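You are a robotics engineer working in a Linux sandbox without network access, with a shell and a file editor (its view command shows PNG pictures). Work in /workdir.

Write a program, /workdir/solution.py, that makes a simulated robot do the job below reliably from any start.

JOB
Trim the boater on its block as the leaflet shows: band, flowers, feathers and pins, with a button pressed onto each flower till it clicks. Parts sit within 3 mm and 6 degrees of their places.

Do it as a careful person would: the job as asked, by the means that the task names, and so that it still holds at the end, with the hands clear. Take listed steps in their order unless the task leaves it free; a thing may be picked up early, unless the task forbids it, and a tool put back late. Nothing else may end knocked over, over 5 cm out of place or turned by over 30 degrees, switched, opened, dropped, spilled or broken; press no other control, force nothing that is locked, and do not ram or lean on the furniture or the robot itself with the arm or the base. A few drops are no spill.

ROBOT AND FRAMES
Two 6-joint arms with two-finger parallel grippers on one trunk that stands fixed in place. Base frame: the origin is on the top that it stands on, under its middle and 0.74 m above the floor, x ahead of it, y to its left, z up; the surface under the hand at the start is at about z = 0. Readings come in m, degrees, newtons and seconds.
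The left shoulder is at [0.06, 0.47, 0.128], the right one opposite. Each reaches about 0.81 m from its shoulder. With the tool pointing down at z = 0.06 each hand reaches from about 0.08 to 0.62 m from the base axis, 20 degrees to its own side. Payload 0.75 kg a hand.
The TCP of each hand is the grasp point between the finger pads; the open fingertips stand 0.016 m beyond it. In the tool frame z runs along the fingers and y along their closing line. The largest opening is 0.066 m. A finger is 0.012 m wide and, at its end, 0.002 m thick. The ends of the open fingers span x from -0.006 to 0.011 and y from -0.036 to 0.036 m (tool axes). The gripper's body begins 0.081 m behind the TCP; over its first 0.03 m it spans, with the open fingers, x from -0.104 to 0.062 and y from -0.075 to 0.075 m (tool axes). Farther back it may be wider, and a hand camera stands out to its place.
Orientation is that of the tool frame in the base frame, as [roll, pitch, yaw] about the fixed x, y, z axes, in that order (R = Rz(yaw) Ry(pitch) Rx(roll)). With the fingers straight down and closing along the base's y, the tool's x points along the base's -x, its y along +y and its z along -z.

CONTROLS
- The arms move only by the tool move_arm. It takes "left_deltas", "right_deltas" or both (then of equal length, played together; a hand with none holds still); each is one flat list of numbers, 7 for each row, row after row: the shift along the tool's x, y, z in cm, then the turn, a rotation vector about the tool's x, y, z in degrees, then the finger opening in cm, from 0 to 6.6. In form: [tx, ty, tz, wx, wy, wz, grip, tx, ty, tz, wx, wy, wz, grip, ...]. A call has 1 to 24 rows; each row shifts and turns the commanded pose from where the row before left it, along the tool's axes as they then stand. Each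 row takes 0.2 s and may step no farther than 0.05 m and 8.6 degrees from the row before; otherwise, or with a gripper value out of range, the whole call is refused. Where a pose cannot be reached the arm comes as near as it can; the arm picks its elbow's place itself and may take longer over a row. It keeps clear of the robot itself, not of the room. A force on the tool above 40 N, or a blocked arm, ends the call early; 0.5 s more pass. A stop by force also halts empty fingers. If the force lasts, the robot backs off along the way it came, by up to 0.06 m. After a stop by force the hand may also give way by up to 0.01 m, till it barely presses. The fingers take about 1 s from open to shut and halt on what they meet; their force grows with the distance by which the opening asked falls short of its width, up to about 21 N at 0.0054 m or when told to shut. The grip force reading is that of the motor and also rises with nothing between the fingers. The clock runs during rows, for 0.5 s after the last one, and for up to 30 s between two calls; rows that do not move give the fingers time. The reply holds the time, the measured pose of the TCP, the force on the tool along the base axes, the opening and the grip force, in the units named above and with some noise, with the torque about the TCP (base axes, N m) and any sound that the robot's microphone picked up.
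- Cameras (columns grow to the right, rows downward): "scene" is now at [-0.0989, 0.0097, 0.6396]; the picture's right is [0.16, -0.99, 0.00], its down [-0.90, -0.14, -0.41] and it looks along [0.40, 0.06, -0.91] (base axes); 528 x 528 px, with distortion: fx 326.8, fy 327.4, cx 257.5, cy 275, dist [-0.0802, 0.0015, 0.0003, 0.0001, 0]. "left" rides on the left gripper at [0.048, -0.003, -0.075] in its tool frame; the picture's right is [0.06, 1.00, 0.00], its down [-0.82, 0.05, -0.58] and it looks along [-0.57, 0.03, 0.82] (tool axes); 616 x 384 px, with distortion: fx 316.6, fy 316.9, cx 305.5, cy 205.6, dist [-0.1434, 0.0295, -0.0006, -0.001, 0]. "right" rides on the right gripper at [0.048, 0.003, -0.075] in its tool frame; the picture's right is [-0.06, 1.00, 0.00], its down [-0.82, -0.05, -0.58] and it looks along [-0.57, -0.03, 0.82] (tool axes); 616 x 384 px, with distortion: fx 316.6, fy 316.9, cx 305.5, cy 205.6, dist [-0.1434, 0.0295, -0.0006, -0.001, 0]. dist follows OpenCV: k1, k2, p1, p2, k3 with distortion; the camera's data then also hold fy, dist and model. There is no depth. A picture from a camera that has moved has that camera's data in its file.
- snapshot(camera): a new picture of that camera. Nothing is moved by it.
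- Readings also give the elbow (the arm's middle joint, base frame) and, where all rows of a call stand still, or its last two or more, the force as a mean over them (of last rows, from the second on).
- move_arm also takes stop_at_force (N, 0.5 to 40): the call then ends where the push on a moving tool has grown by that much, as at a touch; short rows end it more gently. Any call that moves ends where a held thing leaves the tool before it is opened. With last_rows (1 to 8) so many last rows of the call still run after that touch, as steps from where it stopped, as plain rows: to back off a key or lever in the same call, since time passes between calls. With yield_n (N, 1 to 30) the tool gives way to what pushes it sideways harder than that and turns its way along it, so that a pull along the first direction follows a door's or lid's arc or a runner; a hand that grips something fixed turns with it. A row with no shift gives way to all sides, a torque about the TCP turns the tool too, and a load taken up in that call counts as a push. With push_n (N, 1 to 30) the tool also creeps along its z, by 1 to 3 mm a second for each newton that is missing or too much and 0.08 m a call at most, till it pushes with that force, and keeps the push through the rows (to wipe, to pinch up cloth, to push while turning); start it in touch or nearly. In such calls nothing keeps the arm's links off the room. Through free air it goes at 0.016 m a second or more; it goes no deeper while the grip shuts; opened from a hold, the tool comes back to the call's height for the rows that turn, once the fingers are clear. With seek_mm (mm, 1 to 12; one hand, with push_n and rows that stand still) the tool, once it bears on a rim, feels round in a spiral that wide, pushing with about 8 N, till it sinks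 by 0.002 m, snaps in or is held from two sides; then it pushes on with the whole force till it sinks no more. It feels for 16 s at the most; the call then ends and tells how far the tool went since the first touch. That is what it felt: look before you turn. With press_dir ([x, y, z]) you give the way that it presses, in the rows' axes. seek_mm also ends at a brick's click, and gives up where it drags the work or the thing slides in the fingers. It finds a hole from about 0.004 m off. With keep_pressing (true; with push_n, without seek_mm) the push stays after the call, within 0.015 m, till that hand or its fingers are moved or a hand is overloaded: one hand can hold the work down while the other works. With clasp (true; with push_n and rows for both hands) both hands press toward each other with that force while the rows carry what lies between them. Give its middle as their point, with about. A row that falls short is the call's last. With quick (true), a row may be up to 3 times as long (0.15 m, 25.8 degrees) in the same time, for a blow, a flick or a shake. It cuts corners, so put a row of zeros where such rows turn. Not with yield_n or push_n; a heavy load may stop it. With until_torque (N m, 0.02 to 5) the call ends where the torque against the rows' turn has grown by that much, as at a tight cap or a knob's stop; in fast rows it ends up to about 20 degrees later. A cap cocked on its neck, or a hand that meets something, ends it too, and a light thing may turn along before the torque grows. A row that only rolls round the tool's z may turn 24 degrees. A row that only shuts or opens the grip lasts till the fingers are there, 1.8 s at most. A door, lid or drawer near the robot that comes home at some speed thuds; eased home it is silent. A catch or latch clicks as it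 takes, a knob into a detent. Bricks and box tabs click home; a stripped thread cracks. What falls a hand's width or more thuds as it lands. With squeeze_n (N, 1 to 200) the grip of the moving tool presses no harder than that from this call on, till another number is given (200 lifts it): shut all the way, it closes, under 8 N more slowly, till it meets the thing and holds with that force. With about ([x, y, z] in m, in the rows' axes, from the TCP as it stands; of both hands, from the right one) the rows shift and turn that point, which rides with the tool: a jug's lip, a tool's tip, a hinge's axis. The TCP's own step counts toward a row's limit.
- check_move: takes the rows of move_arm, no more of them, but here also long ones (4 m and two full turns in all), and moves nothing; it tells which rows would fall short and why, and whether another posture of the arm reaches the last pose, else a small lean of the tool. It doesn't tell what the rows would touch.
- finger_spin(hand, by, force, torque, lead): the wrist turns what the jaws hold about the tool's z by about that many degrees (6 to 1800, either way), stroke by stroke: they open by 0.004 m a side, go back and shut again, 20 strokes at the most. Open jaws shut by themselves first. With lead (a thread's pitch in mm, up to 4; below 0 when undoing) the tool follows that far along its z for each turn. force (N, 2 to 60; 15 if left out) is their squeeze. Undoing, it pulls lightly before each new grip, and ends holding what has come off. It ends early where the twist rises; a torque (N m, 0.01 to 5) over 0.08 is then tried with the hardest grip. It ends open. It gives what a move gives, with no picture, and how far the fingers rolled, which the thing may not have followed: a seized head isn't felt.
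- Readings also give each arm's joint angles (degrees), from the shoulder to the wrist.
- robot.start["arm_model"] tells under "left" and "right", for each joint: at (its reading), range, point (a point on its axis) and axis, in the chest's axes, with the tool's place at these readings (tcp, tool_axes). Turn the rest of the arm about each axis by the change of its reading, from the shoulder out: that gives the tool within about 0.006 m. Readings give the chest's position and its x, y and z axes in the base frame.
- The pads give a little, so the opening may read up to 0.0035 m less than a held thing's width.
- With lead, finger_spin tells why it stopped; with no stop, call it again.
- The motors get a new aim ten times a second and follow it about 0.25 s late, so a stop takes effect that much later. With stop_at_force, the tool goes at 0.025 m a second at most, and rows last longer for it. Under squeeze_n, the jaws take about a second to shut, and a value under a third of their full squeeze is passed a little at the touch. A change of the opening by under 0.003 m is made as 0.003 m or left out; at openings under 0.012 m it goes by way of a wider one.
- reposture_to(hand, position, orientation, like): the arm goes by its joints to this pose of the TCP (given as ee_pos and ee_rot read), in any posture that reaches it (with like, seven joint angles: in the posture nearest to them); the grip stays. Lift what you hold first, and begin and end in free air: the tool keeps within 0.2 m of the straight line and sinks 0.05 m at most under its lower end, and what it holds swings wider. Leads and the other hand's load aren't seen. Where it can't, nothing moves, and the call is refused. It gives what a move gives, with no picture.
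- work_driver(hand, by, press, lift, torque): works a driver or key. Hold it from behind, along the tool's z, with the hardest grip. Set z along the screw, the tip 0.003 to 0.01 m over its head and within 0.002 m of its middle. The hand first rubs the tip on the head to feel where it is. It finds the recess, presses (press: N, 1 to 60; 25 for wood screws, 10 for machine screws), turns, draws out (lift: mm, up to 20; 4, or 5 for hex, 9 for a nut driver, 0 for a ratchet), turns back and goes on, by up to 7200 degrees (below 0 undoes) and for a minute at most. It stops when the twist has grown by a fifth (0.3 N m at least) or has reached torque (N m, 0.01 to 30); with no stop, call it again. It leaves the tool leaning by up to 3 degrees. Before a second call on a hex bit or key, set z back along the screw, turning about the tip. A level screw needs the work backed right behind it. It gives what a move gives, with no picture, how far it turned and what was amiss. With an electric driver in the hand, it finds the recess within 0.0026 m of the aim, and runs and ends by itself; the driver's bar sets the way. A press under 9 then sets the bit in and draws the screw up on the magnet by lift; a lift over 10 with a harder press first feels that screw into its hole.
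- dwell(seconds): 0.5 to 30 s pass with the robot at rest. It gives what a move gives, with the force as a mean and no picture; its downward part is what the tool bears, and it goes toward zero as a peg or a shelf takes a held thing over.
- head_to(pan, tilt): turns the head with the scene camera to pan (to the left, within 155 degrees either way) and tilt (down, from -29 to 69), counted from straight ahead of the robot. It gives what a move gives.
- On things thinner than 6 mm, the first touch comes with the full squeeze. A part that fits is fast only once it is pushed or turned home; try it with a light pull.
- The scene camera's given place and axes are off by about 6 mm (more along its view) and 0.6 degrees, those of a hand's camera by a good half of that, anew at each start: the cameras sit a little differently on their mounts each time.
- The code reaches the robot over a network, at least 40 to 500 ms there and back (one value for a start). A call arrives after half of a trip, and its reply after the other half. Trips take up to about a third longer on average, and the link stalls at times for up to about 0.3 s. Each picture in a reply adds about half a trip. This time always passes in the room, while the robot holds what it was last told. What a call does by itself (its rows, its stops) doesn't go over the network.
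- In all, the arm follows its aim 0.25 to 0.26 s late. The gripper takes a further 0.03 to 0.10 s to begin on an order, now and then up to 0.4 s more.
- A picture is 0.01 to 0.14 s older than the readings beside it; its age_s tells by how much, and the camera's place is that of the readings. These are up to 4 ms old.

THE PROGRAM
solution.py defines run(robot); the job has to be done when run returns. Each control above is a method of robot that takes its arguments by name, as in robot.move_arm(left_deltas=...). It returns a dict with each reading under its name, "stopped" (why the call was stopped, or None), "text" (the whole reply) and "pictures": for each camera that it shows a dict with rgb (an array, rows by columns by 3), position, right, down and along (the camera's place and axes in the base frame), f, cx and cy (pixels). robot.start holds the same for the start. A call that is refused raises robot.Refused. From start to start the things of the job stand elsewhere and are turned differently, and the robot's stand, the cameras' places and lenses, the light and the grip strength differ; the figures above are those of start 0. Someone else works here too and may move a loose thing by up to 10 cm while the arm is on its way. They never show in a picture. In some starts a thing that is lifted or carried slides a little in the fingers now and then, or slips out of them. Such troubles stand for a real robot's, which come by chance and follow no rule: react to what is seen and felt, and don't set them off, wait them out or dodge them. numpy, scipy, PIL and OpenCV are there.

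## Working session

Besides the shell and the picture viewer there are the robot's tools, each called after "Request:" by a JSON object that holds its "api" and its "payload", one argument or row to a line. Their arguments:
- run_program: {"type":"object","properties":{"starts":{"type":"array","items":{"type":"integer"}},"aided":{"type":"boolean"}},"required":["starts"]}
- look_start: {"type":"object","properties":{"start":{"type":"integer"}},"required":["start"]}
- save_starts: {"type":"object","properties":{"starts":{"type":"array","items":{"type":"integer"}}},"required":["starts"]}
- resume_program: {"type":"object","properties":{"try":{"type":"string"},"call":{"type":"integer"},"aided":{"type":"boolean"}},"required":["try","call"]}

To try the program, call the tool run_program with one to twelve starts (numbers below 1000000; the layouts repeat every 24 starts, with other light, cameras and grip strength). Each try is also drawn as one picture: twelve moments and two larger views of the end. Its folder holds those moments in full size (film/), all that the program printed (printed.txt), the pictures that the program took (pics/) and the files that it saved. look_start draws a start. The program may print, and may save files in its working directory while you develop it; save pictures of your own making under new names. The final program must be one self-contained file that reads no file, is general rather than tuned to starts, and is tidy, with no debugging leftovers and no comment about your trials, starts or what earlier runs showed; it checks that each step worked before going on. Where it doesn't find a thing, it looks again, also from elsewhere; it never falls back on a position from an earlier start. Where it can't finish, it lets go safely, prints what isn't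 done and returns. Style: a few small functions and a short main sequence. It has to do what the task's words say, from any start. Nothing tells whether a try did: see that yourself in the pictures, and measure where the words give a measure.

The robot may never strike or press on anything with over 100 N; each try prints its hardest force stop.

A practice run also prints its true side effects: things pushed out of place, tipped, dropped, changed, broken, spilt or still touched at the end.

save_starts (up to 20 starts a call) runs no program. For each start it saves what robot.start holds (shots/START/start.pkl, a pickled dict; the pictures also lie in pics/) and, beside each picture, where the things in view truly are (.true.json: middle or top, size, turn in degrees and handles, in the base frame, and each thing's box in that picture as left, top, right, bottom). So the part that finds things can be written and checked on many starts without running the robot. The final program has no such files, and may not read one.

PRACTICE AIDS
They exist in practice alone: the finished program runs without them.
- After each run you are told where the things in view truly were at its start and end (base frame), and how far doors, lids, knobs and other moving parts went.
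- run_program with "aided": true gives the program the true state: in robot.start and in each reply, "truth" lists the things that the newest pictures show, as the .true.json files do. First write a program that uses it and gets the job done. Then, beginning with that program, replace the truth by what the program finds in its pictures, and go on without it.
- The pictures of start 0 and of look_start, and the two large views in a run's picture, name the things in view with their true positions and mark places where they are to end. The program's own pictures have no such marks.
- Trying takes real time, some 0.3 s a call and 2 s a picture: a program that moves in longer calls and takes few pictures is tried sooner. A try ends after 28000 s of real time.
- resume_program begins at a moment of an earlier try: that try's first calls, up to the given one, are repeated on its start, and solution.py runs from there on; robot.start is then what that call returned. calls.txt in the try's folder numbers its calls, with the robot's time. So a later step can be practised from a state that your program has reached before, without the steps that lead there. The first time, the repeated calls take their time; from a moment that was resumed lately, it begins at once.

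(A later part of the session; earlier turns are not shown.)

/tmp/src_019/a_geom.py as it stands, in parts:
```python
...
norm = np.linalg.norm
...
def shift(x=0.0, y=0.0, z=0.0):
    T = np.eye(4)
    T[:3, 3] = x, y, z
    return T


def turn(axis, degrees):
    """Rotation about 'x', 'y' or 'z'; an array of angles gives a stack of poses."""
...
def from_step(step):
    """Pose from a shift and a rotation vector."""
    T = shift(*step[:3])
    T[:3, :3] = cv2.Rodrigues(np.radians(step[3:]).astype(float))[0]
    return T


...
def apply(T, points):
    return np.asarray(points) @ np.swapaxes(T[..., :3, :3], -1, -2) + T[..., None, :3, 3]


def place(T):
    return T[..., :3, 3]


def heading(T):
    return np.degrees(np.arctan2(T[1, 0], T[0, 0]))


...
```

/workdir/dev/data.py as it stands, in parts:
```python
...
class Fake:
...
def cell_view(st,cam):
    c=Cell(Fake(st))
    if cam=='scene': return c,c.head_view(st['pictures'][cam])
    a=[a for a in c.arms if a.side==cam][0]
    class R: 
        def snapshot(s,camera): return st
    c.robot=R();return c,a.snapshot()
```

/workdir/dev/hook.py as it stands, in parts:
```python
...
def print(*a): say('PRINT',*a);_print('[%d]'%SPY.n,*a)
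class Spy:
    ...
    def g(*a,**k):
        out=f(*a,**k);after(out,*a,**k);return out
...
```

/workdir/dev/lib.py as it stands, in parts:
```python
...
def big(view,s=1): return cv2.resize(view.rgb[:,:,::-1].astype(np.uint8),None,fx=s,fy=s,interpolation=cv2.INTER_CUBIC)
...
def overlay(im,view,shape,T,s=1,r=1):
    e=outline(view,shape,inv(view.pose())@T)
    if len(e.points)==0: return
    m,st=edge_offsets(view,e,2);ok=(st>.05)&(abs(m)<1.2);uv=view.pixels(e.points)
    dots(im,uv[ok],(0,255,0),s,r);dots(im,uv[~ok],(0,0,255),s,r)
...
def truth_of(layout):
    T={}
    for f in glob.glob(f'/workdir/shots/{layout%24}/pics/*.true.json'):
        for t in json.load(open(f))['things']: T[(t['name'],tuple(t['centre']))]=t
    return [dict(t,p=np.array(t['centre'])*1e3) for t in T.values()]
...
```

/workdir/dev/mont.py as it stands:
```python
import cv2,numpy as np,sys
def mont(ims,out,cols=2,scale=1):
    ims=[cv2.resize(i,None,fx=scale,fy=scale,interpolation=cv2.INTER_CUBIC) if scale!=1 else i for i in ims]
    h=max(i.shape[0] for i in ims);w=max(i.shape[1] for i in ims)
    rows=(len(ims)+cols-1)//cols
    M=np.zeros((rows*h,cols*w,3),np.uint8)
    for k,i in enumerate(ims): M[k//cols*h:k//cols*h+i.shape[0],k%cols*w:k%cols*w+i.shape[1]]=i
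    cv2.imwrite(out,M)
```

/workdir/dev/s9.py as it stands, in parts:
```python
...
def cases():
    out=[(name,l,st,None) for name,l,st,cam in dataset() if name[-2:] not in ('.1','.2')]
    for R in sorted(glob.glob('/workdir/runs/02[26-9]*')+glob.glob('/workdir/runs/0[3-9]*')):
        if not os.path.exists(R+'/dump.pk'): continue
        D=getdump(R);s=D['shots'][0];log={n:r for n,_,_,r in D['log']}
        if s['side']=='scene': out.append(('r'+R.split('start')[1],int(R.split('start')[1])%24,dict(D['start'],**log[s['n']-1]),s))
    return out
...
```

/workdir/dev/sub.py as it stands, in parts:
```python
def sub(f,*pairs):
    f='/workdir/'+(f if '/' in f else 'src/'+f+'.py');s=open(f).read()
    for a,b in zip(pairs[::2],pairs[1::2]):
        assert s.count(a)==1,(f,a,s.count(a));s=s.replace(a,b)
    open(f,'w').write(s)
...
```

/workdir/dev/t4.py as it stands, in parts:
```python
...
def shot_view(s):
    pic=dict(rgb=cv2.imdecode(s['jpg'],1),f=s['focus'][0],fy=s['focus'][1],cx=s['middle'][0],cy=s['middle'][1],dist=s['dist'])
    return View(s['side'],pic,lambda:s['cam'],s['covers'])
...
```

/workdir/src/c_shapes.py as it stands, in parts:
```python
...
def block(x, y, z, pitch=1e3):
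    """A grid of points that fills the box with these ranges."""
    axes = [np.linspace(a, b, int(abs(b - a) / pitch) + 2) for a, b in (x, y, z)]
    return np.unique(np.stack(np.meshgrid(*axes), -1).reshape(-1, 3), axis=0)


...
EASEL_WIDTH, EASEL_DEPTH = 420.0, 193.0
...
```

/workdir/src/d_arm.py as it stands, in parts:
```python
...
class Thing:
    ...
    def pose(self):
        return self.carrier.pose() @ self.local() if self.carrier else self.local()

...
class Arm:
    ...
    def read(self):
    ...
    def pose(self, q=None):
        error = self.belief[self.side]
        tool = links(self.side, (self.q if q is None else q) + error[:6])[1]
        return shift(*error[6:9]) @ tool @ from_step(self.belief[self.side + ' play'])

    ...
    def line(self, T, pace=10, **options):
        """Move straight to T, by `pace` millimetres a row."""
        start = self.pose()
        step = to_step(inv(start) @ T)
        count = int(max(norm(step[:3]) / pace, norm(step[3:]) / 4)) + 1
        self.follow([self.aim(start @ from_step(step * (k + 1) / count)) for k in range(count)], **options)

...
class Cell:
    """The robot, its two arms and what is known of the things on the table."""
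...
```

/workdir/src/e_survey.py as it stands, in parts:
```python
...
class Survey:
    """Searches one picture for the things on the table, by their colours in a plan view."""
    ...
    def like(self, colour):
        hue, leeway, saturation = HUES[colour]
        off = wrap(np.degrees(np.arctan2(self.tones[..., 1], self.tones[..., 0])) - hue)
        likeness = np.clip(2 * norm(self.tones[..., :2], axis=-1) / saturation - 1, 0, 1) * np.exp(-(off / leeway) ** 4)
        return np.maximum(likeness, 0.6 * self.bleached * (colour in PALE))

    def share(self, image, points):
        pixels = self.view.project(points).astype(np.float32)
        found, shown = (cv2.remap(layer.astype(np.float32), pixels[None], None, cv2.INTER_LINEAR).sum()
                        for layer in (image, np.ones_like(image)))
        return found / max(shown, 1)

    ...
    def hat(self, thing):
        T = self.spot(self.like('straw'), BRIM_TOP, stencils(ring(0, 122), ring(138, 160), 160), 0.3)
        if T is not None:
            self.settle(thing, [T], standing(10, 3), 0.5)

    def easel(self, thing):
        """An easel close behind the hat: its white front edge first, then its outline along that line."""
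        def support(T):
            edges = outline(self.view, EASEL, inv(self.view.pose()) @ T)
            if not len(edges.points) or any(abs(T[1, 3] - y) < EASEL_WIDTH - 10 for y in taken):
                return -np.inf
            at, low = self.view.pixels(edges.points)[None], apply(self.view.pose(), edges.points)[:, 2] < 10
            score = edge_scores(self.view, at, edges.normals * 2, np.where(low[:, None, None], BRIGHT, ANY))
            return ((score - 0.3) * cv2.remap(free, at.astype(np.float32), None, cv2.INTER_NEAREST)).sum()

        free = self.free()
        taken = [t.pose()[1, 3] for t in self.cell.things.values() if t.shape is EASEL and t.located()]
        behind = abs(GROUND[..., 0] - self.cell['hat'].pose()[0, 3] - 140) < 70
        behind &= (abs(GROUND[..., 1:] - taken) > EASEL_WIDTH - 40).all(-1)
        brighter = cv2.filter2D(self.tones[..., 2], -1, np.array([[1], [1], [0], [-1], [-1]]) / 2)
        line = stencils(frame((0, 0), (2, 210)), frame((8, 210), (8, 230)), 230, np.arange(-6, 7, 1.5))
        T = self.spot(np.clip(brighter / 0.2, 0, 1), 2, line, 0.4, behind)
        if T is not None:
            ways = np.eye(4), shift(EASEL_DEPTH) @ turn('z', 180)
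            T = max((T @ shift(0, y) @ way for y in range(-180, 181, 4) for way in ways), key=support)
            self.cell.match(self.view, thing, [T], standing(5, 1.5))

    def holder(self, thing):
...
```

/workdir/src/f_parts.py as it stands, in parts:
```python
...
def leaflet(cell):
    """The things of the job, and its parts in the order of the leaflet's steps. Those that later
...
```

```bash
cd /workdir && cat src/h_work.py
```

```text
# ---------------------------------------------------------------- looking

IN_HAND = np.array([1.5, 0.5, 1.5, 2, 4, 2])      # spread of a part's pose about the pads
SLIDE = np.array([1.5, 0.2, 1.5, 0.7, 3, 0.7])    # what it may slide on the way
NUDGE = (0.7, 0.7, 0.1, 0.1, 0.1, 1)              # what a touch may move the hat and its band
LET_GO = (1, 1, 1, 2.5, 2.5, 3)


def survey(cell, view):
    """Search a view for whatever is not located. The head's view renews all that lies on the table."""
    search, hat, holder = Survey(cell, view), cell['hat'], cell['holder']
    loose = [t for t in cell.things.values() if isinstance(t, Part) and t.kind.search and not t.carrier]
    if view.camera is None:
        for thing in loose + [holder]:
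            thing.forget()
        if not hat.located() or cell.see(view, hat) < 0.5:
            hat.forget()
    for thing, find in ((hat, search.hat), (holder, search.holder)):
        if not thing.located():
            find(thing)
    if hat.located():
        for easel in [t for t in cell.things.values() if t.shape is EASEL and cell.room is None]:
            search.easel(easel)
        for part in loose:
            if not part.located():
                part.kind.search(search, part)
        if view.camera is None:
            cell.room = search.room()


def all_views(cell):
    """Views of the table: from the head, then from the hands, round the hat and farther out."""
    for pan in (0, 35, -35, 0):
        yield cell.snapshot(pan)
    for radius, tilt in ((130, 30), (280, 0)) if cell['hat'].located() else ():
        for angle in (180, 240, 290, 340, 120, 70, 20):
            point = place(cell['hat'].pose() @ turn('z', angle) @ shift(radius))
            try:
                yield view_from(cell.arms, point, 260, angle + 180, tilt)
            except Trouble:
                continue


def find(thing):
    for view in all_views(thing.cell):
        survey(thing.cell, view)
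        if thing.located():
            thing.seen = True
            return
    raise Trouble(f'the {thing.name} is not to be seen')


def calibrate(arm):
    """Learn an arm's errors from its camera's views of its own fingertips and of the hat."""
    cell, hat, side = arm.cell, arm.cell['hat'], SIDE[arm.side]
    for yaw, tilt, distance in ((-50, 15, 300), (10, 10, 270), (-100, 30, 250)):
        view = view_from([arm], place(hat.pose()) + (0, 0, 35), distance, yaw * side, tilt)
        covers, view.covers = view.covers, []
        fit(cell.belief, view, finger_shape(arm.width), arm.pose, 0.6)
        view.covers = covers
        cell.see(view, hat, 0.6)


def take_bearings(arm, part):
    """A picture, in which the hat and what is on it by a part are found; say how well they showed."""
    cell, view = arm.cell, arm.snapshot()
    hat = cell['hat']
    near = [t for t in cell.things.values() if t.carrier is hat and t is not part and (
        t is cell['band'] or norm(place(t.pose() - part.pose())[:2]) < 30)]
    return view, max(cell.see(view, thing, 0.55) for thing in [hat] + near)


def glance(arm, part, least=0.45):
    """Refine the belief with a picture of a part; say if it showed."""
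    return arm.cell.see(take_bearings(arm, part)[0], part, least) >= least


def check_hold(arm, part):
    """See how a part sits in the fingers, as it may have slid; say if the hat showed too."""
    if not holds(arm, part.grip):
        raise Trouble(f'the {part.name} has slipped')
    view, bearings = take_bearings(arm, part)
    for scale, least in ((1, 0.7), (3, 0.45)):
        part.belief.loosen(part.name, scale * part.spread(SLIDE))
        if arm.cell.see(view, part, least) >= least:
            break
    return bearings > 0.4


def first_look(arm, part):
    """Make sure of a part, and of what stands close by it, before reaching for it."""
    cell, view = arm.cell, arm.snapshot()
    cell.see(view, cell['hat'], 0.55)
    if part.carrier:
        cell.see(view, part.carrier, 0.55)
        share = cell.see(view, part)
    else:
        yaws = {360: (-12, -6, 0, 6, 12), 60: (0, 20, 40), 0: (0,)}[part.kind.period]
        share = cell.match(view, part, part.pose() @ turn('z', yaws), standing(5, 20 / len(yaws)))
    if share < 0.5:
        raise Gone(part)
    for other in cell.things.values():
        if isinstance(other, Part) and other is not part and other.located() and not other.carrier:
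            if norm(place(other.pose() - part.pose())) < 90:
                cell.see(view, other, 0.6)


def at_rest(view, part, least):
    """Find a part near where it was let go; say if it showed. A feather may lean to its curved side."""
    T = part.spot if part.carrier is part.seat else part.local()
    leans = (0, -4.3) if part.kind is KINDS['feather'] else (0,)
    return part.cell.match(view, part, T @ turn('x', leans), part.spread(LET_GO), least, part.carrier) >= least


def inspect(part):
    """Have a close look at a part that was last seen near its place, from one side after another."""
    cell = part.cell
    inward = np.degrees(np.arctan2(*place(cell['hat'].pose() - part.pose())[1::-1]))
    yaw, distance = (-40, 270) if part is cell['band'] else (inward / 4, 190)
    nudged(cell)
    for aside in (0, 50, -50):
        view = view_from(cell.arms, place(part.pose()), distance, yaw + aside, 30)
        for thing in filter(None, dict.fromkeys((cell['hat'], part.carrier))):
            cell.see(view, thing, 0.55)
        part.seen = at_rest(view, part, 0.6)
        if part.seen:
            return
    raise Gone(part)


class Gone(Trouble):
    """A part is not where it was believed to be."""

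    def __init__(self, part):
        super().__init__(f'the {part.name} is not where it was')
        part.cell.doubts.append(place(part.pose()))
        (part.carrier if part.carrier is part.cell['holder'] else part).forget()


# ---------------------------------------------------------------- handling

def holds(arm, grip):
    return 0.45 * grip.width < arm.width + 1 < grip.width + 5


def back_off(arm, way=STANDOFF):
    arm.line(arm.pose() @ shift(0, 0, -10), 4, rest=0, push=0)
    arm.line(arm.pose() @ shift(0, 0, 10 - way), 15)


def close_on(arm, part, grip, tool, pose=None):
    """From the standoff, bring the fingers round a part, or round another pose of it, and shut them."""
    def target(back=0):
        return (pose or part.pose)() @ tool @ shift(0, 0, -back)

    arm.line(target(24), 12)
    if not glance(arm, part, 0.35) and not pose:
        back_off(arm)
        raise Gone(part)
    there = arm.descend(target(), within=0.8, along=target()[:3, 2]) < 4
    if there:
        arm.grip(0, squeeze_n=grip.squeeze)
    if not (there and holds(arm, grip)):
        arm.grip(grip.opening)
        back_off(arm)
        raise Trouble(f'the fingers missed the {part.name}')
    held = inv(arm.pose()) @ target() @ inv(grip.tool)
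    held[1, 3] -= (held @ grip.tool @ PADS)[1, 3]
    part.grip = grip
    part.put(held, part.spread(IN_HAND), arm, PADS)


def pick(part):
    rest, seen = onward(part, ways_to_set(part)), None
    for _ in range(3):
        _, arm, grip, tool = choose_grip(part, rest)
        standoff = part.pose() @ tool @ shift(0, 0, -STANDOFF)
        if arm is seen and norm(to_step(inv(arm.pose()) @ standoff)) < 25:
            break
        arm.other().park()
        arm.opening = grip.opening
        arm.travel(standoff)
        first_look(arm, part)
        seen = arm
    arm.opening, seated = grip.opening, part.carrier
    close_on(arm, part, grip, tool)
    if seated:
        arm.line(shift(0, 0, part.kind.entry + 5) @ arm.pose(), 4, push=0)
        arm.line(shift(0, 0, 30) @ arm.pose())
    else:
        back_off(arm)
    check_hold(arm, part)


def lower(arm, part, goal, entry, drop):
    """Bring a held part to `drop` above goal(); it slips into something for the last `entry` millimetres."""
    def tool(height):
        return shift(0, 0, height) @ goal() @ inv(part.local())

    def reach(height, within, stride=6):
        tip = apply(part.local(), [(0, 0, part.kind.tip)])[0]
        arrived = arm.descend(tool(height), tip, within, 2 if height > drop else 1.2, stride) < 4
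        if height < entry:
            nudged(part.cell)
        check_hold(arm, part)
        return arrived

    arm.other().park()
    arm.travel(tool(entry + 35))
    if not check_hold(arm, part) and entry:
        find(part.cell['hat'])
        arm.travel(tool(entry + 35))
        check_hold(arm, part)
    stages = [height for height in (22, 8) if height < entry - 10] + [drop]
    for _ in range(4):
        reach(entry + 11, 2, 12)
        if reach(entry + 4, 0.5) and all(reach(height, 0.8) for height in stages):
            if part.pose()[2, 3] - goal()[2, 3] < drop + 3.5:
                return
        arm.line(shift(0, 0, max(tool(entry + 18)[2, 3] - arm.pose()[2, 3], 5)) @ arm.pose(), 4, push=0)
        check_hold(arm, part)
    raise Trouble(f'the {part.name} does not go home')


def nudged(cell):
    for name in ('hat', 'band'):
        cell.belief.loosen(name, NUDGE)


def let_go(arm, part, T, seat):
    """Ease the fingers off a part that should now come to the pose T on its seat, and check it."""
    arm.grip(0, squeeze_n=2)
    arm.grip(min(part.grip.opening, arm.width + 12))
    part.put(T, part.spread(LET_GO), seat)
    part.settings, part.seen = part.settings + (seat is part.seat), False
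    nudged(part.cell)
    back_off(arm, 60)
    part.seen = at_rest(take_bearings(arm, part)[0], part, 0.5)


def straighten(part):
    """Line up a part that is twisted or leans in its place, by a pinch where it should be."""
    _, arm, grip, tool = cheapest(ways_to_hold(part, part.goal(), 1, part.cell.arms, part.kind.rights),
                                  f'straighten the {part.name}')
    arm.other().park()
    arm.opening = grip.opening
    arm.travel(part.goal() @ tool @ shift(0, 0, -STANDOFF))
    glance(arm, part)
    close_on(arm, part, grip, tool, part.goal)
    let_go(arm, part, part.spot, part.seat)


def hand_over(giver, part):
    _, taker, grip, meeting = choose_meeting(giver, part)
    giver.travel(meeting @ inv(part.local()))
    check_hold(giver, part)
    taker.opening = grip.opening
    taker.travel(part.pose() @ grip.tool @ shift(0, 0, -STANDOFF))
    if not glance(taker, part):
        raise Trouble(f'the {taker.side} hand does not see the {part.name}')
    close_on(taker, part, grip, grip.tool)
    giver.grip(giver.width + 20)
    back_off(giver)


def deliver(part):
    """Put a held part in its place, or pass it on toward a better grip."""
    arm, settings = part.holder(), ways_to_set(part)
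    way, least = next((way, least) for way, least in zip(settings, onward(part, settings))
                      if way.arm is arm and way.grip is part.grip)
    if way.cost <= min(least + 2, HOPELESS):
        spot = part.spot @ way.tool @ inv(part.grip.tool)
        lower(arm, part, lambda: part.seat.pose() @ spot, part.kind.entry, part.kind.drop)
        let_go(arm, part, spot, part.seat)
    elif part.kind.tip:
        hand_over(arm, part)
    else:
        spot = choose_relay(arm, part)
        lower(arm, part, lambda: spot, 0, 1.5)
        let_go(arm, part, spot, None)


def press(button):
    """Bear down on a button with the shut fingertips, harder and harder, till it clicks."""
    cell, choices = button.cell, []
    tips = shift(3, 0, 16)
    tilts = np.repeat((0, 12, 24), 12)
    tools = np.array([hand_pose((0, 0, BUTTON_TOP), 30 * k, tilt) @ inv(tips) for k, tilt in enumerate(tilts)])
    for arm in cell.arms:
        poses = np.array([shift(0, 0, height) @ button.goal() @ tools for height in (0, 40)])
        costs = strain(arm, poses, 0, cell.bodies(*cell.arms, button)).max(0) + tilts / 8
        choices.append(Choice(costs.min(), arm, None, tools[costs.argmin()]))
    _, arm, _, tool = cheapest(choices, f'press the {button.name}')
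    arm.other().park()
    arm.opening = 0
    arm.travel(shift(0, 0, 30) @ button.goal() @ tool)
    arm.grip(0, squeeze_n=200)
    glance(arm, button)
    arm.descend(shift(0, 0, 3) @ button.goal() @ tool, place(tips))
    start, clicks = arm.aim(button.goal() @ tool), cell.clicks
    for force in range(10, 46, 5):
        arm.follow([start], push=force)
        if cell.clicks > clicks:
            break
    arm.line(shift(0, 0, 40) @ arm.pose(), 5, push=0)
    nudged(cell)
    if cell.clicks == clicks:
        raise Trouble(f'the {button.name} did not click')


# ---------------------------------------------------------------- the job

def recover(cell):
    """After a trouble: note what the hands have lost and get them clear."""
    for arm in cell.arms:
        part = arm.load()
        if part:
            arm.grip(0, squeeze_n=part.grip.squeeze)
        if part and not holds(arm, part.grip):
            if norm(place(part.pose() - part.goal())[:2]) < 10:
                part.put(part.spot, part.spread(LET_GO), part.seat)
            else:
                part.forget()
            part.seen = False
        if arm.pose()[2, 3] < 130:
            arm.line(shift(0, 0, 40) @ arm.pose(), 5, push=0)


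def next_step(part, clicked):
    """What brings a part nearer to being attached, or None if it is."""
    if not part.cell['hat'].located():
        return lambda part: find(part.cell['hat'])
    if part.holder():
        return deliver
    if clicked:
        return None
    if not part.located():
        return find
    if not part.seen:
        return inspect
    if not part.sits():
        return straighten if part.kind.rights and part.sits(10, 45) else pick
    return press if part.kind is KINDS['button'] else None


def attach(part):
    """Bring a part to its place from wherever it is; say whether that worked."""
    clicks, failed = part.cell.clicks, False
    part.seen &= not part.settings
    for _ in range(40):
        try:
            if failed:
                recover(part.cell)
            step, failed = next_step(part, part.kind is KINDS['button'] and part.cell.clicks > clicks), False
            if step is None:
                return True
            step(part)
        except (Trouble, part.cell.robot.Refused) as trouble:
            print(f'{trouble}; trying again')
            part.troubles, failed = part.troubles + 1, True
            if part.troubles > 7:
                break
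    return False


def run(robot):
    cell = Cell(robot)
    parts = leaflet(cell)
    find(cell['hat'])
    for arm in cell.arms[::-1]:
        calibrate(arm)
    survey(cell, cell.snapshot())
    while parts and attach(parts[0]):
        parts.pop(0)
    for arm in cell.arms:
        arm.park()
    print('Not done: ' + ', '.join(dict.fromkeys(part.name for part in parts)) if parts else 'The boater is trimmed.')
```

```bash
cd /workdir && cat dev/hook.py dev/mk.sh dev/m1.py dev/sub.py dev/t4.py dev/s9.py dev/s11.py; ls dev; ls -d */ | head -100
```

```text
# ======== development hooks
import pickle, os, sys, time as _time, traceback
np.set_printoptions(precision=1, suppress=True, linewidth=200)
LOG=[];SHOTS=[];SPY=None;CELL=None
def say(*a): LOG.append('[%d] '%SPY.n+' '.join(str(x) for x in a))
_print=print
def print(*a): say('PRINT',*a);_print('[%d]'%SPY.n,*a)
class Spy:
    def __init__(s, robot): s.r=robot; s.start=robot.start; s.Refused=robot.Refused; s.log=[]; s.n=0; s.hat=None; s.truth=robot.start.get('truth'); s.last=robot.start
    def __getattr__(s, name):
        f=getattr(s.r,name)
        def call(**kw):
            out=f(**kw); s.n+=1
            if out.get('truth'):
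                s.truth=out['truth'];s.hat=([t for t in s.truth if 'boater' in t['name']] or [s.hat])[0]
                if s.hat and s.hat not in s.truth: s.truth=s.truth+[s.hat]
            if 'time' in out: s.last=out
            s.log.append((s.n,name,kw,{k:v for k,v in out.items() if k not in ('pictures','text')}))
            extra=[l for l in out['text'].split('\n') if not l.startswith(('time','left','right','chest','head','taken','truth','stops so far'))]+[k+': '+str(v) for k,v in out.items() if 'out of reach' in k]
            if out.get('stopped') or (extra and name!='check_move' and name!='snapshot'): say('  !!',name,(out.get('stopped') or '')[:90] or ' | '.join(extra)[:200])
            return out
        return call
def true(t):
    key={'hat':'boater'}.get(t.name,t.name.replace(' flower',' felt') if t.name.endswith('flower') else t.name if 'feather' in t.name else t.name.split()[-1])
    c=[x for x in SPY.truth or [] if (key in x['name'] if key!='pin' else 'hat pin' in x['name'])]
    if t.located(): c.sort(key=lambda x:norm(np.array(x['centre'])*1e3-place(t.pose())))
    return (np.array(c[0]['centre'])*1e3,c[0]['yaw'],c[0]['tilt']) if c else ()
def where(t):
    if not t.located(): return t.name+' ?'
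    T=t.pose();return '%s %s yaw %.1f tilt %.1f'%(t.name,place(T),heading(T),np.degrees(np.arccos(min(T[2,2],1))))+(' TRUE %s %s %s'%true(t) if true(t) else '')
def shot(v):
    SHOTS.append(dict(n=SPY.n,side=v.camera.side if v.camera else 'scene',view=v,fits=[],cam=v.pose(),covers=v.covers));v.shot=SHOTS[-1];return v
def wrap_(owner,name,after):
    f=getattr(owner,name) if owner else globals().get(name)
    if f is None: return
    def g(*a,**k):
        out=f(*a,**k);after(out,*a,**k);return out
    setattr(owner,name,g) if owner else globals().__setitem__(name,g)
wrap_(Arm,'snapshot',lambda v,*a:shot(v));wrap_(Cell,'head_view',lambda v,*a:shot(v))
def _cell(out,c,r):
    global CELL;CELL=c
wrap_(Cell,'__init__',_cell)
_fit=fit
def fit(belief,view,shape,pose,least=0.5,hidden=None):
    T0=inv(view.pose())@pose(); s=_fit(belief,view,shape,pose,least,hidden)
    if hasattr(view,'shot') and least<2:
        view.shot['fits'].append(dict(shape=[tuple(l) for l in shape],before=T0,after=inv(view.pose())@pose(),share=s,least=least,world=pose())); view.shot['cam']=view.pose()
    return s
def fits():
    return ' '.join('%.2f(%.1f)'%(f['share'],norm(place(f['after']-f['before']))) for f in SHOTS[-1]['fits'])
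gi=lambda p,g:[k for k,x in enumerate(p.kind.grips) if x is g][0]
wrap_(None,'survey',lambda o,c,v:say('survey',*[t.name.split()[0][:3]+t.name.split()[-1][0]+('(%d,%d)'%tuple(t.pose()[:2,3]) if t.located() else '?') for t in c.things.values() if not t.carrier]))
wrap_(None,'calibrate',lambda o,a:say('calibrated',a.side,[' '.join('%.2f'%f['share'] for f in s['fits']) for s in SHOTS[-3:]],a.belief[a.side]))
wrap_(None,'glance',lambda o,a,p,*r:say('   glance',a.side[0],fits(),where(p)))
wrap_(None,'check_hold',lambda o,a,p:say('   hold',a.side[0],fits(),where(p),'| in hand',to_step(p.grip.tool@p.local()),'w%.1f'%a.width))
wrap_(None,'at_rest',lambda o,v,p,l:say('   rest',fits(),where(p),'off',to_step(inv(p.goal())@p.pose()) if p.carrier else ''))
wrap_(None,'inspect',lambda o,p:say(' inspected',p.name,p.sits()))
wrap_(None,'straighten',lambda o,p:say(' straightened',p.name,p.sits()))
wrap_(None,'first_look',lambda o,a,p:say('   first',a.side[0],fits(),where(p)))
wrap_(None,'choose_grip',lambda o,p,r:say('GRIP',p.name,o.arm.side,gi(p,o.grip),'%.1f'%o.cost))
wrap_(None,'choose_meeting',lambda o,a,p:say(' meeting',gi(p,o.grip),'%.1f'%o.cost,place(o.tool),heading(o.tool)))
wrap_(None,'choose_relay',lambda o,a,p:say(' relay',place(o)))
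wrap_(None,'close_on',lambda o,a,p,*r:say(' closed %.1f'%a.width,to_step(p.grip.tool@p.local())))
wrap_(Arm,'descend',lambda o,a,T,*r,**k:say('   descend left %.1f'%o,to_step(inv(T)@a.pose()),SPY.last[a.side+'_wrist_force']))
wrap_(None,'let_go',lambda o,a,p,*r:say(' let go','hat',*true(CELL['hat']),'band',*true(CELL['band'])))
wrap_(None,'press',lambda o,p:say(' pressed'))
def judge():
    hat=true(CELL['hat'])
    if not hat: return
    H=shift(*hat[0][:2])@turn('z',hat[1]+90);out=['hat yaw %d'%(hat[1]+90)]
    MID={'band':(3.5,0,13),'flower':(0,0,5.5),'button':(0,0,7),'pin':(0,0,10.3),'feather':(0,1,41.5)}
    for p in CELL.things.values():
        if isinstance(p,Part) and p.grip and true(p):
            G=H@(p.spot if p.seat is CELL['hat'] else CELL['band'].spot@p.spot);c,yaw,tilt=true(p)
            d=c-apply(G,[MID[p.name.split()[-1]]])[0];y=wrap(yaw-heading(G),p.kind.period) if p.kind.period else 0
            out.append('%s%s %.0f,%.0f,%.0f y%.0f t%d%s'%(p.name[0],p.name.split()[-1][:2],*d,y,tilt,' BAD' if norm(d)>3 or np.hypot(y,tilt)>6 else ''))
    print(' | '.join(out))
_run=run
def run(robot):
    global SPY;SPY=spy=Spy(robot);t0=_time.process_time()
    try:
        _run(spy)
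        if spy.truth: CELL.snapshot();judge()
    except Exception: print(traceback.format_exc()[-1200:])
    print('calls',spy.n,'pictures',len(SHOTS),'time',spy.last['time'],'cpu %.0f'%(_time.process_time()-t0))
    for s in SHOTS:
        v=s.pop('view'); s.update(focus=v.focus,middle=v.middle,dist=v.dist,jpg=cv2.imencode('.jpg',v.rgb.astype(np.uint8),[1,97,cv2.IMWRITE_JPEG_SAMPLING_FACTOR,cv2.IMWRITE_JPEG_SAMPLING_FACTOR_444])[1])
    pickle.dump(dict(log=spy.log,shots=SHOTS,start={k:v for k,v in robot.start.items() if k!='pictures'}),open('dump.pk','wb'));open('log.txt','w').write('\n'.join(LOG)+'\n')
#!/bin/bash
# development build; "final" leaves the hooks out
cd /workdir
python3 - "$@" <<'P'
import glob,sys
text='\n\n\n'.join(open(f).read().strip('\n') for f in sorted(glob.glob('src/[a-z]_*.py')))+'\n'
for extra in sys.argv[1:]:
    if extra!='final': text+='\n'+open(extra).read()
if 'final' not in sys.argv: text+=open('dev/hook.py').read()
open('solution.py','w').write(text)
P

# band, pins and feathers only, with extra views of the feathers
_leaflet=leaflet
def leaflet(cell): return [p for p in _leaflet(cell) if 'flower' not in p.name]
_attach=attach
def attach(part):
    ok=_attach(part)
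    if ok and 'purple' in part.name:
        for yaw in (20,50,90,130,160):
            try:
                v=view_from(part.cell.arms,place(part.pose())+(-19,0,50),170,yaw,45)
                for n in ('hat','band','green feather','purple feather'): part.cell.see(v,part.cell[n])
                say('extra',fits(),where(part.cell['green feather']),where(part))
            except Trouble: pass
    return ok
def sub(f,*pairs):
    f='/workdir/'+(f if '/' in f else 'src/'+f+'.py');s=open(f).read()
    for a,b in zip(pairs[::2],pairs[1::2]):
        assert s.count(a)==1,(f,a,s.count(a));s=s.replace(a,b)
    open(f,'w').write(s)
def between(f,a,b,new):
    f='/workdir/'+(f if '/' in f else 'src/'+f+'.py');s=open(f).read();assert s.count(a)==1,a;i=s.index(a);j=s.index(b,i) if b else len(s)
    open(f,'w').write(s[:i]+new+s[j:])
exec(open('/workdir/dev/lib.py').read())
def rundir(a): return sorted(glob.glob(f'/workdir/runs/*{a}'))[-1]
def getdump(run): return pickle.load(open(run+'/dump.pk','rb'))
def shot_view(s):
    pic=dict(rgb=cv2.imdecode(s['jpg'],1),f=s['focus'][0],fy=s['focus'][1],cx=s['middle'][0],cy=s['middle'][1],dist=s['dist'])
    return View(s['side'],pic,lambda:s['cam'],s['covers'])
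def shots(run,ns,out='pics/a.png',cols=3,crop=None,k=1,marks=True):
    D=getdump(run);ims=[]
    for s in D['shots']:
        if s['n'] not in ns: continue
        v=shot_view(s);im=big(v,k)
        for f in s['fits'] if marks else []: overlay(im,v,[Layer(*l) for l in f['shape']],v.pose()@f['after'],k,.8)
        if crop: im=im[crop[1]*k:crop[3]*k,crop[0]*k:crop[2]*k].copy()
        cv2.putText(im,str(s['n'])+' '+' '.join('%.2f'%f['share'] for f in s['fits']),(3,14),0,.5,(0,255,255),1);ims.append(im)
    mont(ims,out,cols)
if __name__=='__main__':
    run=rundir(sys.argv[1]);ns=[int(x) for x in sys.argv[2].split(',')]
    shots(run,ns,cols=int(sys.argv[3]) if len(sys.argv)>3 else 3,crop=eval(sys.argv[4]) if len(sys.argv)>4 else None,k=int(sys.argv[5]) if len(sys.argv)>5 else 1,marks=len(sys.argv)<7)
# the whole survey on saved starts and on the runs' first head pictures; prints only what is amiss
exec(open('/workdir/dev/t4.py').read().split("if __name__")[0]);exec(open('/workdir/dev/data.py').read())
from multiprocessing import Pool
def cases():
    out=[(name,l,st,None) for name,l,st,cam in dataset() if name[-2:] not in ('.1','.2')]
    for R in sorted(glob.glob('/workdir/runs/02[26-9]*')+glob.glob('/workdir/runs/0[3-9]*')):
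        if not os.path.exists(R+'/dump.pk'): continue
        D=getdump(R);s=D['shots'][0];log={n:r for n,_,_,r in D['log']}
        if s['side']=='scene': out.append(('r'+R.split('start')[1],int(R.split('start')[1])%24,dict(D['start'],**log[s['n']-1]),s))
    return out
_spot=Survey.spot
def spot(s,image,height,masks,least,within=IN_REACH):
    T=_spot(s,image,height,masks,least,within)
    return T
def one(case):
    name,l,st,s=case
    if s: c=Cell(Fake(st));v=shot_view(s);v.camera=None;v.pose=lambda:s['cam']@from_step(c.belief['scene'])
    else: c,v=cell_view(st,'scene')
    leaflet(c);survey(c,v);tr=truth_of(l);line='';im=big(v,1).copy()
    for t in c.things.values():
        kind=t.name.split()[-1]
        if t.carrier: continue
        if t.located(): overlay(im,v,t.shape,t.pose())
        if 'easel' in t.name: continue
        if not t.located(): line+=f' {t.name} missing |';continue
        cand=[x for x in tr if {'hat':'boater','flower':t.name.split()[0]+' felt'}.get(kind,kind) in x['name']]
        if not cand: continue
        x=min(cand,key=lambda x:norm((x['p']-place(t.pose()))[:2]));e=norm((x['p']-place(t.pose()))[:2])
        dy=wrap(heading(t.pose())-x['yaw'],360) if kind in('band','holder') else 0
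        if e>22 or abs(dy)>12: line+=f' {t.name} WRONG e{e:.0f} y{dy:.0f} |'
    cv2.putText(im,name,(3,80),0,.6,(0,255,255),2)
    return name,line,im[60:420]
if __name__=='__main__':
    C=[c for c in cases() if len(sys.argv)<2 or c[0] in sys.argv[1:]]
    with Pool(os.cpu_count()) as p: R=p.map(one,C)
    bad=[r for r in R if r[1] or len(sys.argv)>1];print(len(R),'pictures')
    for r in bad: print(r[0],r[1])
    if bad: mont([r[2] for r in bad[:9]],'pics/a.png',3)
# easels only: errors against their usual places relative to the hat
exec(open('/workdir/dev/s9.py').read().split("if __name__=='__main__':\n    C=")[0])
def one(case):
    name,l,st,s=case
    if s: c=Cell(Fake(st));v=shot_view(s);v.camera=None;v.pose=lambda:s['cam']@from_step(c.belief['scene'])
    else: c,v=cell_view(st,'scene')
    leaflet(c);S=Survey(c,v);S.hat(c['hat']);S.holder(c['holder']);E=[c[f'easel {k}'] for k in range(3)];im=big(v,1).copy();out=[]
    for e in E: S.easel(e)
    for e in E:
        if e.located():
            d=inv(c['hat'].pose())@e.pose()@shift(96);out.append((d[1,3],d[0,3],heading(d)));overlay(im,v,e.shape,e.pose())
    out.sort();tr=truth_of(l);m=[t['p']-[x for x in tr if 'boater' in x['name']][0]['p'] for t in tr if 'leaflet' in t['name'] and t['yaw']<0]
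    want=[(-670,246,0),(m[0][1],m[0][0],0) if m else (-200,250,0),(290,234,180)]
    bad=not c['holder'].located() or len(out)<2 or any(abs(o[0]-w[0])>t or abs(o[1]-w[1])>20 or abs(wrap(o[2]-w[2]))>6 for o,w,t in zip(out[::-1],want[::-1],(20,20 if m else 45,40)))
    cv2.putText(im,name,(3,80),0,.6,(0,255,255),2)
    return name,(str(np.round(out).astype(int).tolist())+str(c['holder'].located())) if bad else '',im[30:330]
if __name__=='__main__':
    C=[c for c in cases() if len(sys.argv)<2 or c[0] in sys.argv[1:]]
    with Pool(os.cpu_count()) as p: R=p.map(one,C)
    bad=[r for r in R if r[1] or len(sys.argv)>1];print(len(R),'pictures')
    for r in bad: print(r[0],r[1])
    if bad: mont([r[2] for r in bad[:9]],'pics/a.png',3)
ba1.py
ba2.pkl
ba2.py
base0.py
c1.py
c2.py
c3.py
data.py
e1.py
e2.py
e3.py
e4.py
e5.py
edge.py
f1.py
f2.py
f3.py
f4.py
f5.py
f6.py
f7.py
fing.py
hook.py
k1.py
k2.py
k3.py
kfit.py
kfit2.py
kin.py
kq.py
lib.py
m1.py
m2.py
mk.sh
mont.py
p1.py
p2.py
p3.py
p4.py
plot.py
probe.pk
s1.py
s10.py
s11.py
s2.py
s3.py
s4.py
s5.py
s6.py
s7.py
s8.py
s9.py
sub.py
t1.py
t2.py
t3.py
t4.py
t5.py
t6.py
t7.py
t8.py
v.py
x0.py
x1.py
x2.py
dev/
pics/
runs/
shots/
src/
start0/
```

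View /workdir/start0/pics/000_scene.png

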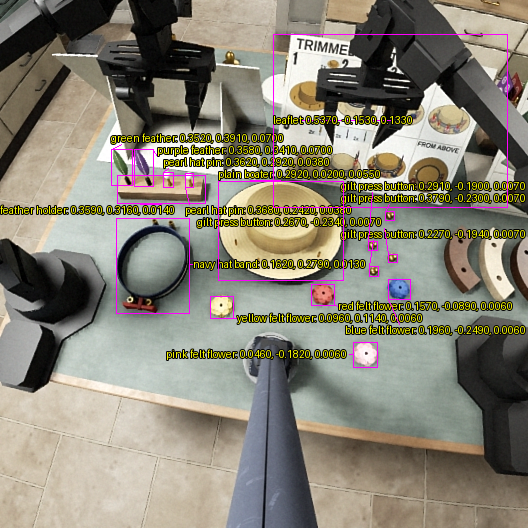

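```bash
cd /workdir && cat > dev/s12.py <<'E'
# how printed each easel's board looks, under the front-facing hypothesis
exec(open('/workdir/dev/s9.py').read().split("if __name__=='__main__':\n    C=")[0])
def one(case):
    name,l,st,s=case
    c=Cell(Fake(st));v=shot_view(s);v.camera=None;v.pose=lambda:s['cam']@from_step(c.belief['scene'])
    leaflet(c);S=Survey(c,v);S.hat(c['hat']);S.holder(c['holder']);out=[]
    free=S.free()
    col=(norm(S.tones[...,:2]-cv2.medianBlur(S.tones[...,:2].astype(np.float32),5),axis=-1))
    L=S.tones[...,2].astype(np.float32)
    ink=(cv2.morphologyEx(L,cv2.MORPH_BLACKHAT,np.ones((5,5)))>0.15)
    for y,x in ((-670,246),(-190,250),(290,234)):
        T=c['hat'].pose()@shift(x-96,y)
        P=apply(T@turn('y',30),block((0,0),(-190,190),(20,280),5))
        out.append('%.2f %.2f %.2f'%(S.share(ink*free,P)/max(S.share(free,P),.01),S.share(S.like('straw')*free,P)/max(S.share(free,P),.01),S.share(free,P)))
    return name,' | '.join(out),big(v,1)[:300]
C=[c for c in cases() if c[3]]
R=[one(c) for c in C]
for r in R: print(r[0],r[1])
mont([r[2] for r in R[:9]],'pics/a.png',3)
E
OMP_NUM_THREADS=1 python3 dev/s12.py; cat dev/data.py dev/lib.py
```

```text
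r49 0.21 0.11 1.00 | 0.15 0.29 1.00 | 0.04 0.10 0.99
r59 0.19 0.12 1.00 | 0.12 0.26 1.00 | 0.05 0.27 0.98
r61 0.23 0.20 0.97 | 0.16 0.25 1.00 | 0.05 0.35 0.99
r62 0.26 0.16 1.00 | 0.15 0.27 1.00 | 0.05 0.16 1.00
r50 0.26 0.15 1.00 | 0.17 0.26 1.00 | 0.05 0.10 0.99
r58 0.26 0.10 1.00 | 0.04 0.45 1.00 | 0.06 0.15 1.00
r59 0.20 0.12 1.00 | 0.12 0.26 1.00 | 0.05 0.28 0.98
r61 0.24 0.20 0.97 | 0.16 0.25 1.00 | 0.05 0.35 0.99
exec(open('/workdir/dev/lib.py').read())
class Fake:
    def __init__(s,start): s.start=start
def dataset(hand=False):
    out=[]
    for s,V in collected().items():
        for k,v in enumerate(V):
            if (v['cam']=='scene')!=hand: out.append((f'c{s}.{k}',s%24,dict(v['read'],pictures={v['cam']:v['pic']}),v['cam']))
    if not hand:
        for f in sorted(glob.glob('/workdir/shots/*/start.pkl'),key=lambda f:int(f.split('/')[-2])):
            s=int(f.split('/')[-2]);out.append((f's{s}',s%24,pickle.load(open(f,'rb')),'scene'))
    return out
def cell_view(st,cam):
    c=Cell(Fake(st))
    if cam=='scene': return c,c.head_view(st['pictures'][cam])
    a=[a for a in c.arms if a.side==cam][0]
    class R: 
        def snapshot(s,camera): return st
    c.robot=R();return c,a.snapshot()
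import sys,glob,pickle,json,time,os
sys.path.append('/workdir/dev')
from mont import mont
for f in sorted(glob.glob('/workdir/src/[a-z]_*.py')): exec(compile(open(f).read(),f,'exec'))
np.set_printoptions(precision=1,suppress=True,linewidth=200)
def big(view,s=1): return cv2.resize(view.rgb[:,:,::-1].astype(np.uint8),None,fx=s,fy=s,interpolation=cv2.INTER_CUBIC)
def dots(im,uv,col=(0,0,255),s=1,r=1):
    for u,v in np.reshape(uv,(-1,2)):
        if abs(u)<5000 and abs(v)<5000: cv2.circle(im,(int(((u+.5)*s-.5)*16),int(((v+.5)*s-.5)*16)),int(r*16),col,-1,cv2.LINE_AA,4)
def overlay(im,view,shape,T,s=1,r=1):
    e=outline(view,shape,inv(view.pose())@T)
    if len(e.points)==0: return
    m,st=edge_offsets(view,e,2);ok=(st>.05)&(abs(m)<1.2);uv=view.pixels(e.points)
    dots(im,uv[ok],(0,255,0),s,r);dots(im,uv[~ok],(0,0,255),s,r)
def given(p):
    T=shift(*np.multiply(p['position'],1e3));T[:3,:3]=np.transpose([p['right'],p['down'],p['along']]);return T
def gview(p,cam='scene'):
    T=given(p);return View(cam,p,lambda:T)
def truth_of(layout):
    T={}
    for f in glob.glob(f'/workdir/shots/{layout%24}/pics/*.true.json'):
        for t in json.load(open(f))['things']: T[(t['name'],tuple(t['centre']))]=t
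    return [dict(t,p=np.array(t['centre'])*1e3) for t in T.values()]
def collected():
    return {int(f.split('start')[1].split('/')[0]):pickle.load(open(f,'rb')) for f in sorted(glob.glob('/workdir/runs/016*/views.pk'))}
```

View /workdir/pics/a.png

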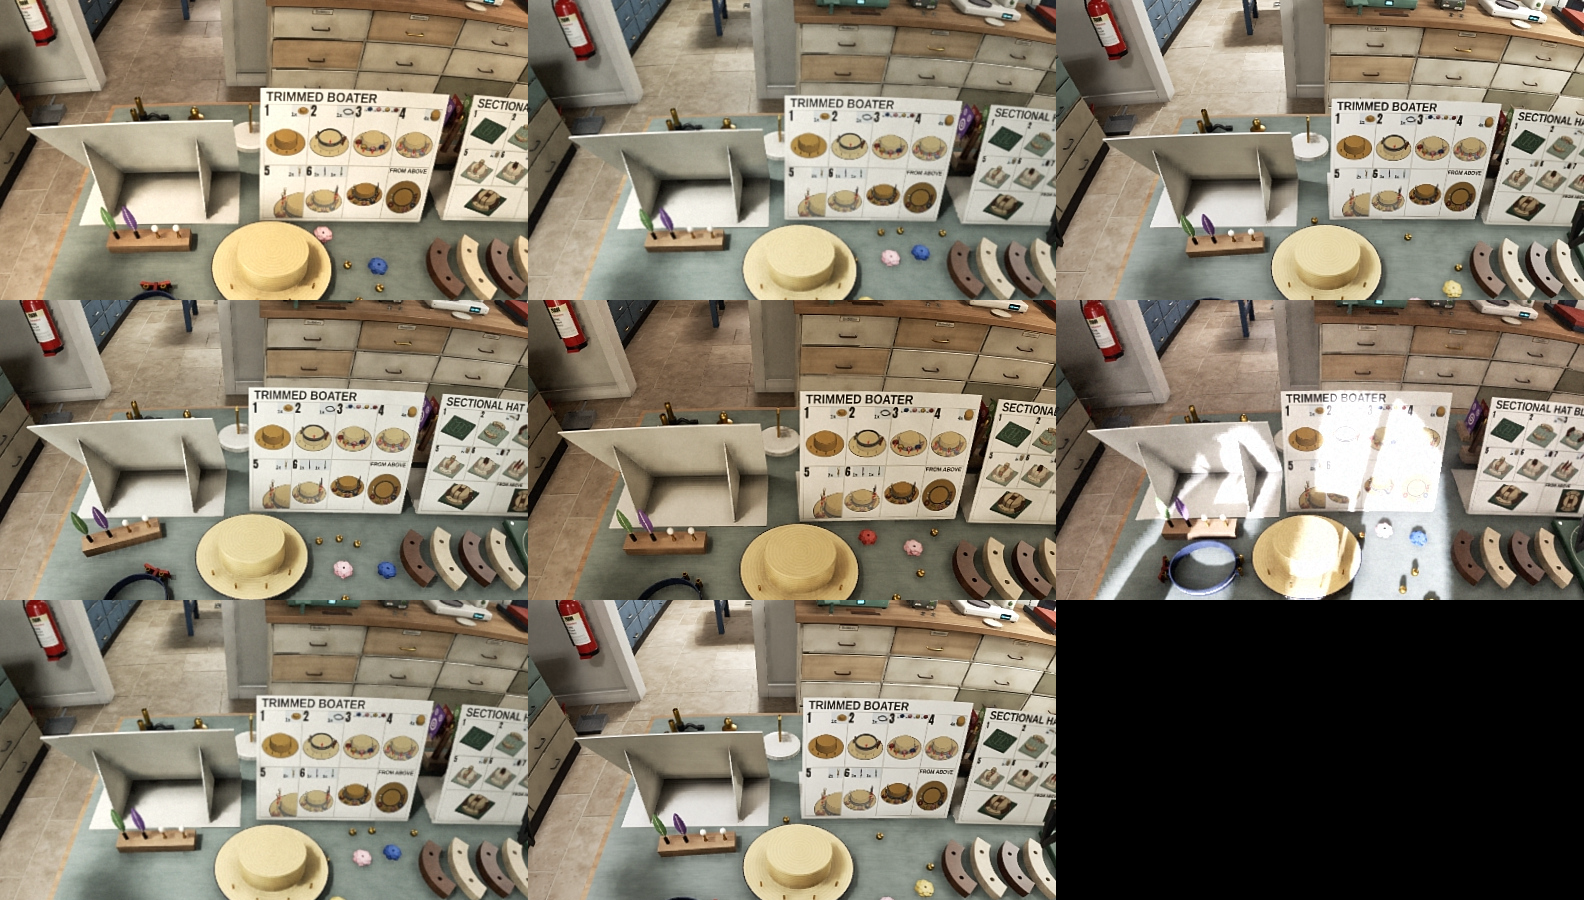

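```bash
cd /workdir && python3 - <<'E'
exec(open('dev/sub.py').read())
sub('e_survey','''            ways = np.eye(4), shift(EASEL_DEPTH) @ turn('z', 180)
            T = max((T @ shift(0, y) @ way for y in range(-180, 181, 4) for way in ways), key=support)
''','''            ink = cv2.morphologyEx(self.tones[..., 2], cv2.MORPH_BLACKHAT, np.ones((5, 5))) > 0.15
            face = apply(T @ turn('y', 30), block((0, 0), (-150, 150), (20, 170), 5))
            printed = self.share(ink * free, face) > 0.08 * self.share(free * (1 - self.bleached), face)
            way = np.eye(4) if printed else shift(EASEL_DEPTH) @ turn('z', 180)
            T = max((T @ shift(0, y) @ way for y in range(-180, 181, 4)), key=support)
''','''"""An easel close behind the hat: its white front edge first, then its outline along that line."""''',
'''"""An easel close behind the hat: its white front edge, whether it shows its print or its back,
        then its outline along that edge."""''')
sub('dev/s11.py',"for c in cases() if len(sys.argv)<2 or c[0] in sys.argv[1:]","for c in cases() if (c[0][0]!='s' if len(sys.argv)<2 else c[0] in sys.argv[1:])")
E
time OMP_NUM_THREADS=1 python3 dev/s11.py
```

```text
13 pictures
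r58 [[-671, 246, 0], [-150, 253, 1], [294, 171, -3]]False
real	0m17.866s
user	0m32.670s
sys	0m0.181s
```

```bash
cd /workdir && cat > dev/s13.py <<'E'
exec(open('/workdir/dev/s9.py').read().split("if __name__=='__main__':\n    C=")[0])
ims=[]
for name,l,st,s in [c for c in cases() if c[0] in sys.argv[1:]]:
    if s: c=Cell(Fake(st));v=shot_view(s);v.camera=None;v.pose=lambda:s['cam']@from_step(c.belief['scene'])
    else: c,v=cell_view(st,'scene')
    leaflet(c);S=Survey(c,v);S.hat(c['hat'])
    _m=c.match
    def m(view,thing,g,*a,**k):
        r=_m(view,thing,g,*a,**k);print(name,thing.name,place(g[0]),heading(g[0]),r,place(thing.pose()),heading(thing.pose()));overlay(im,v,thing.shape,thing.pose(),3);return r
    c.match=m;im=big(v,3);S.holder(c['holder'])
    print([(t['p'],t['yaw']) for t in truth_of(l) if 'holder' in t['name']][:1])
    ims+=[im[400:1300,100:1500]]
mont(ims,'pics/a.png',1)
E
OMP_NUM_THREADS=1 python3 dev/s13.py r58 s14
```

```text
s14 holder [402. 360.   0.] -70.00000000000001 0.38095238095238093 [402. 360.   0.] -70.00000000000001
[(array([402., 359.,  14.]), -72.0)]
[(array([430., 310.,  14.]), -90.0)]
```

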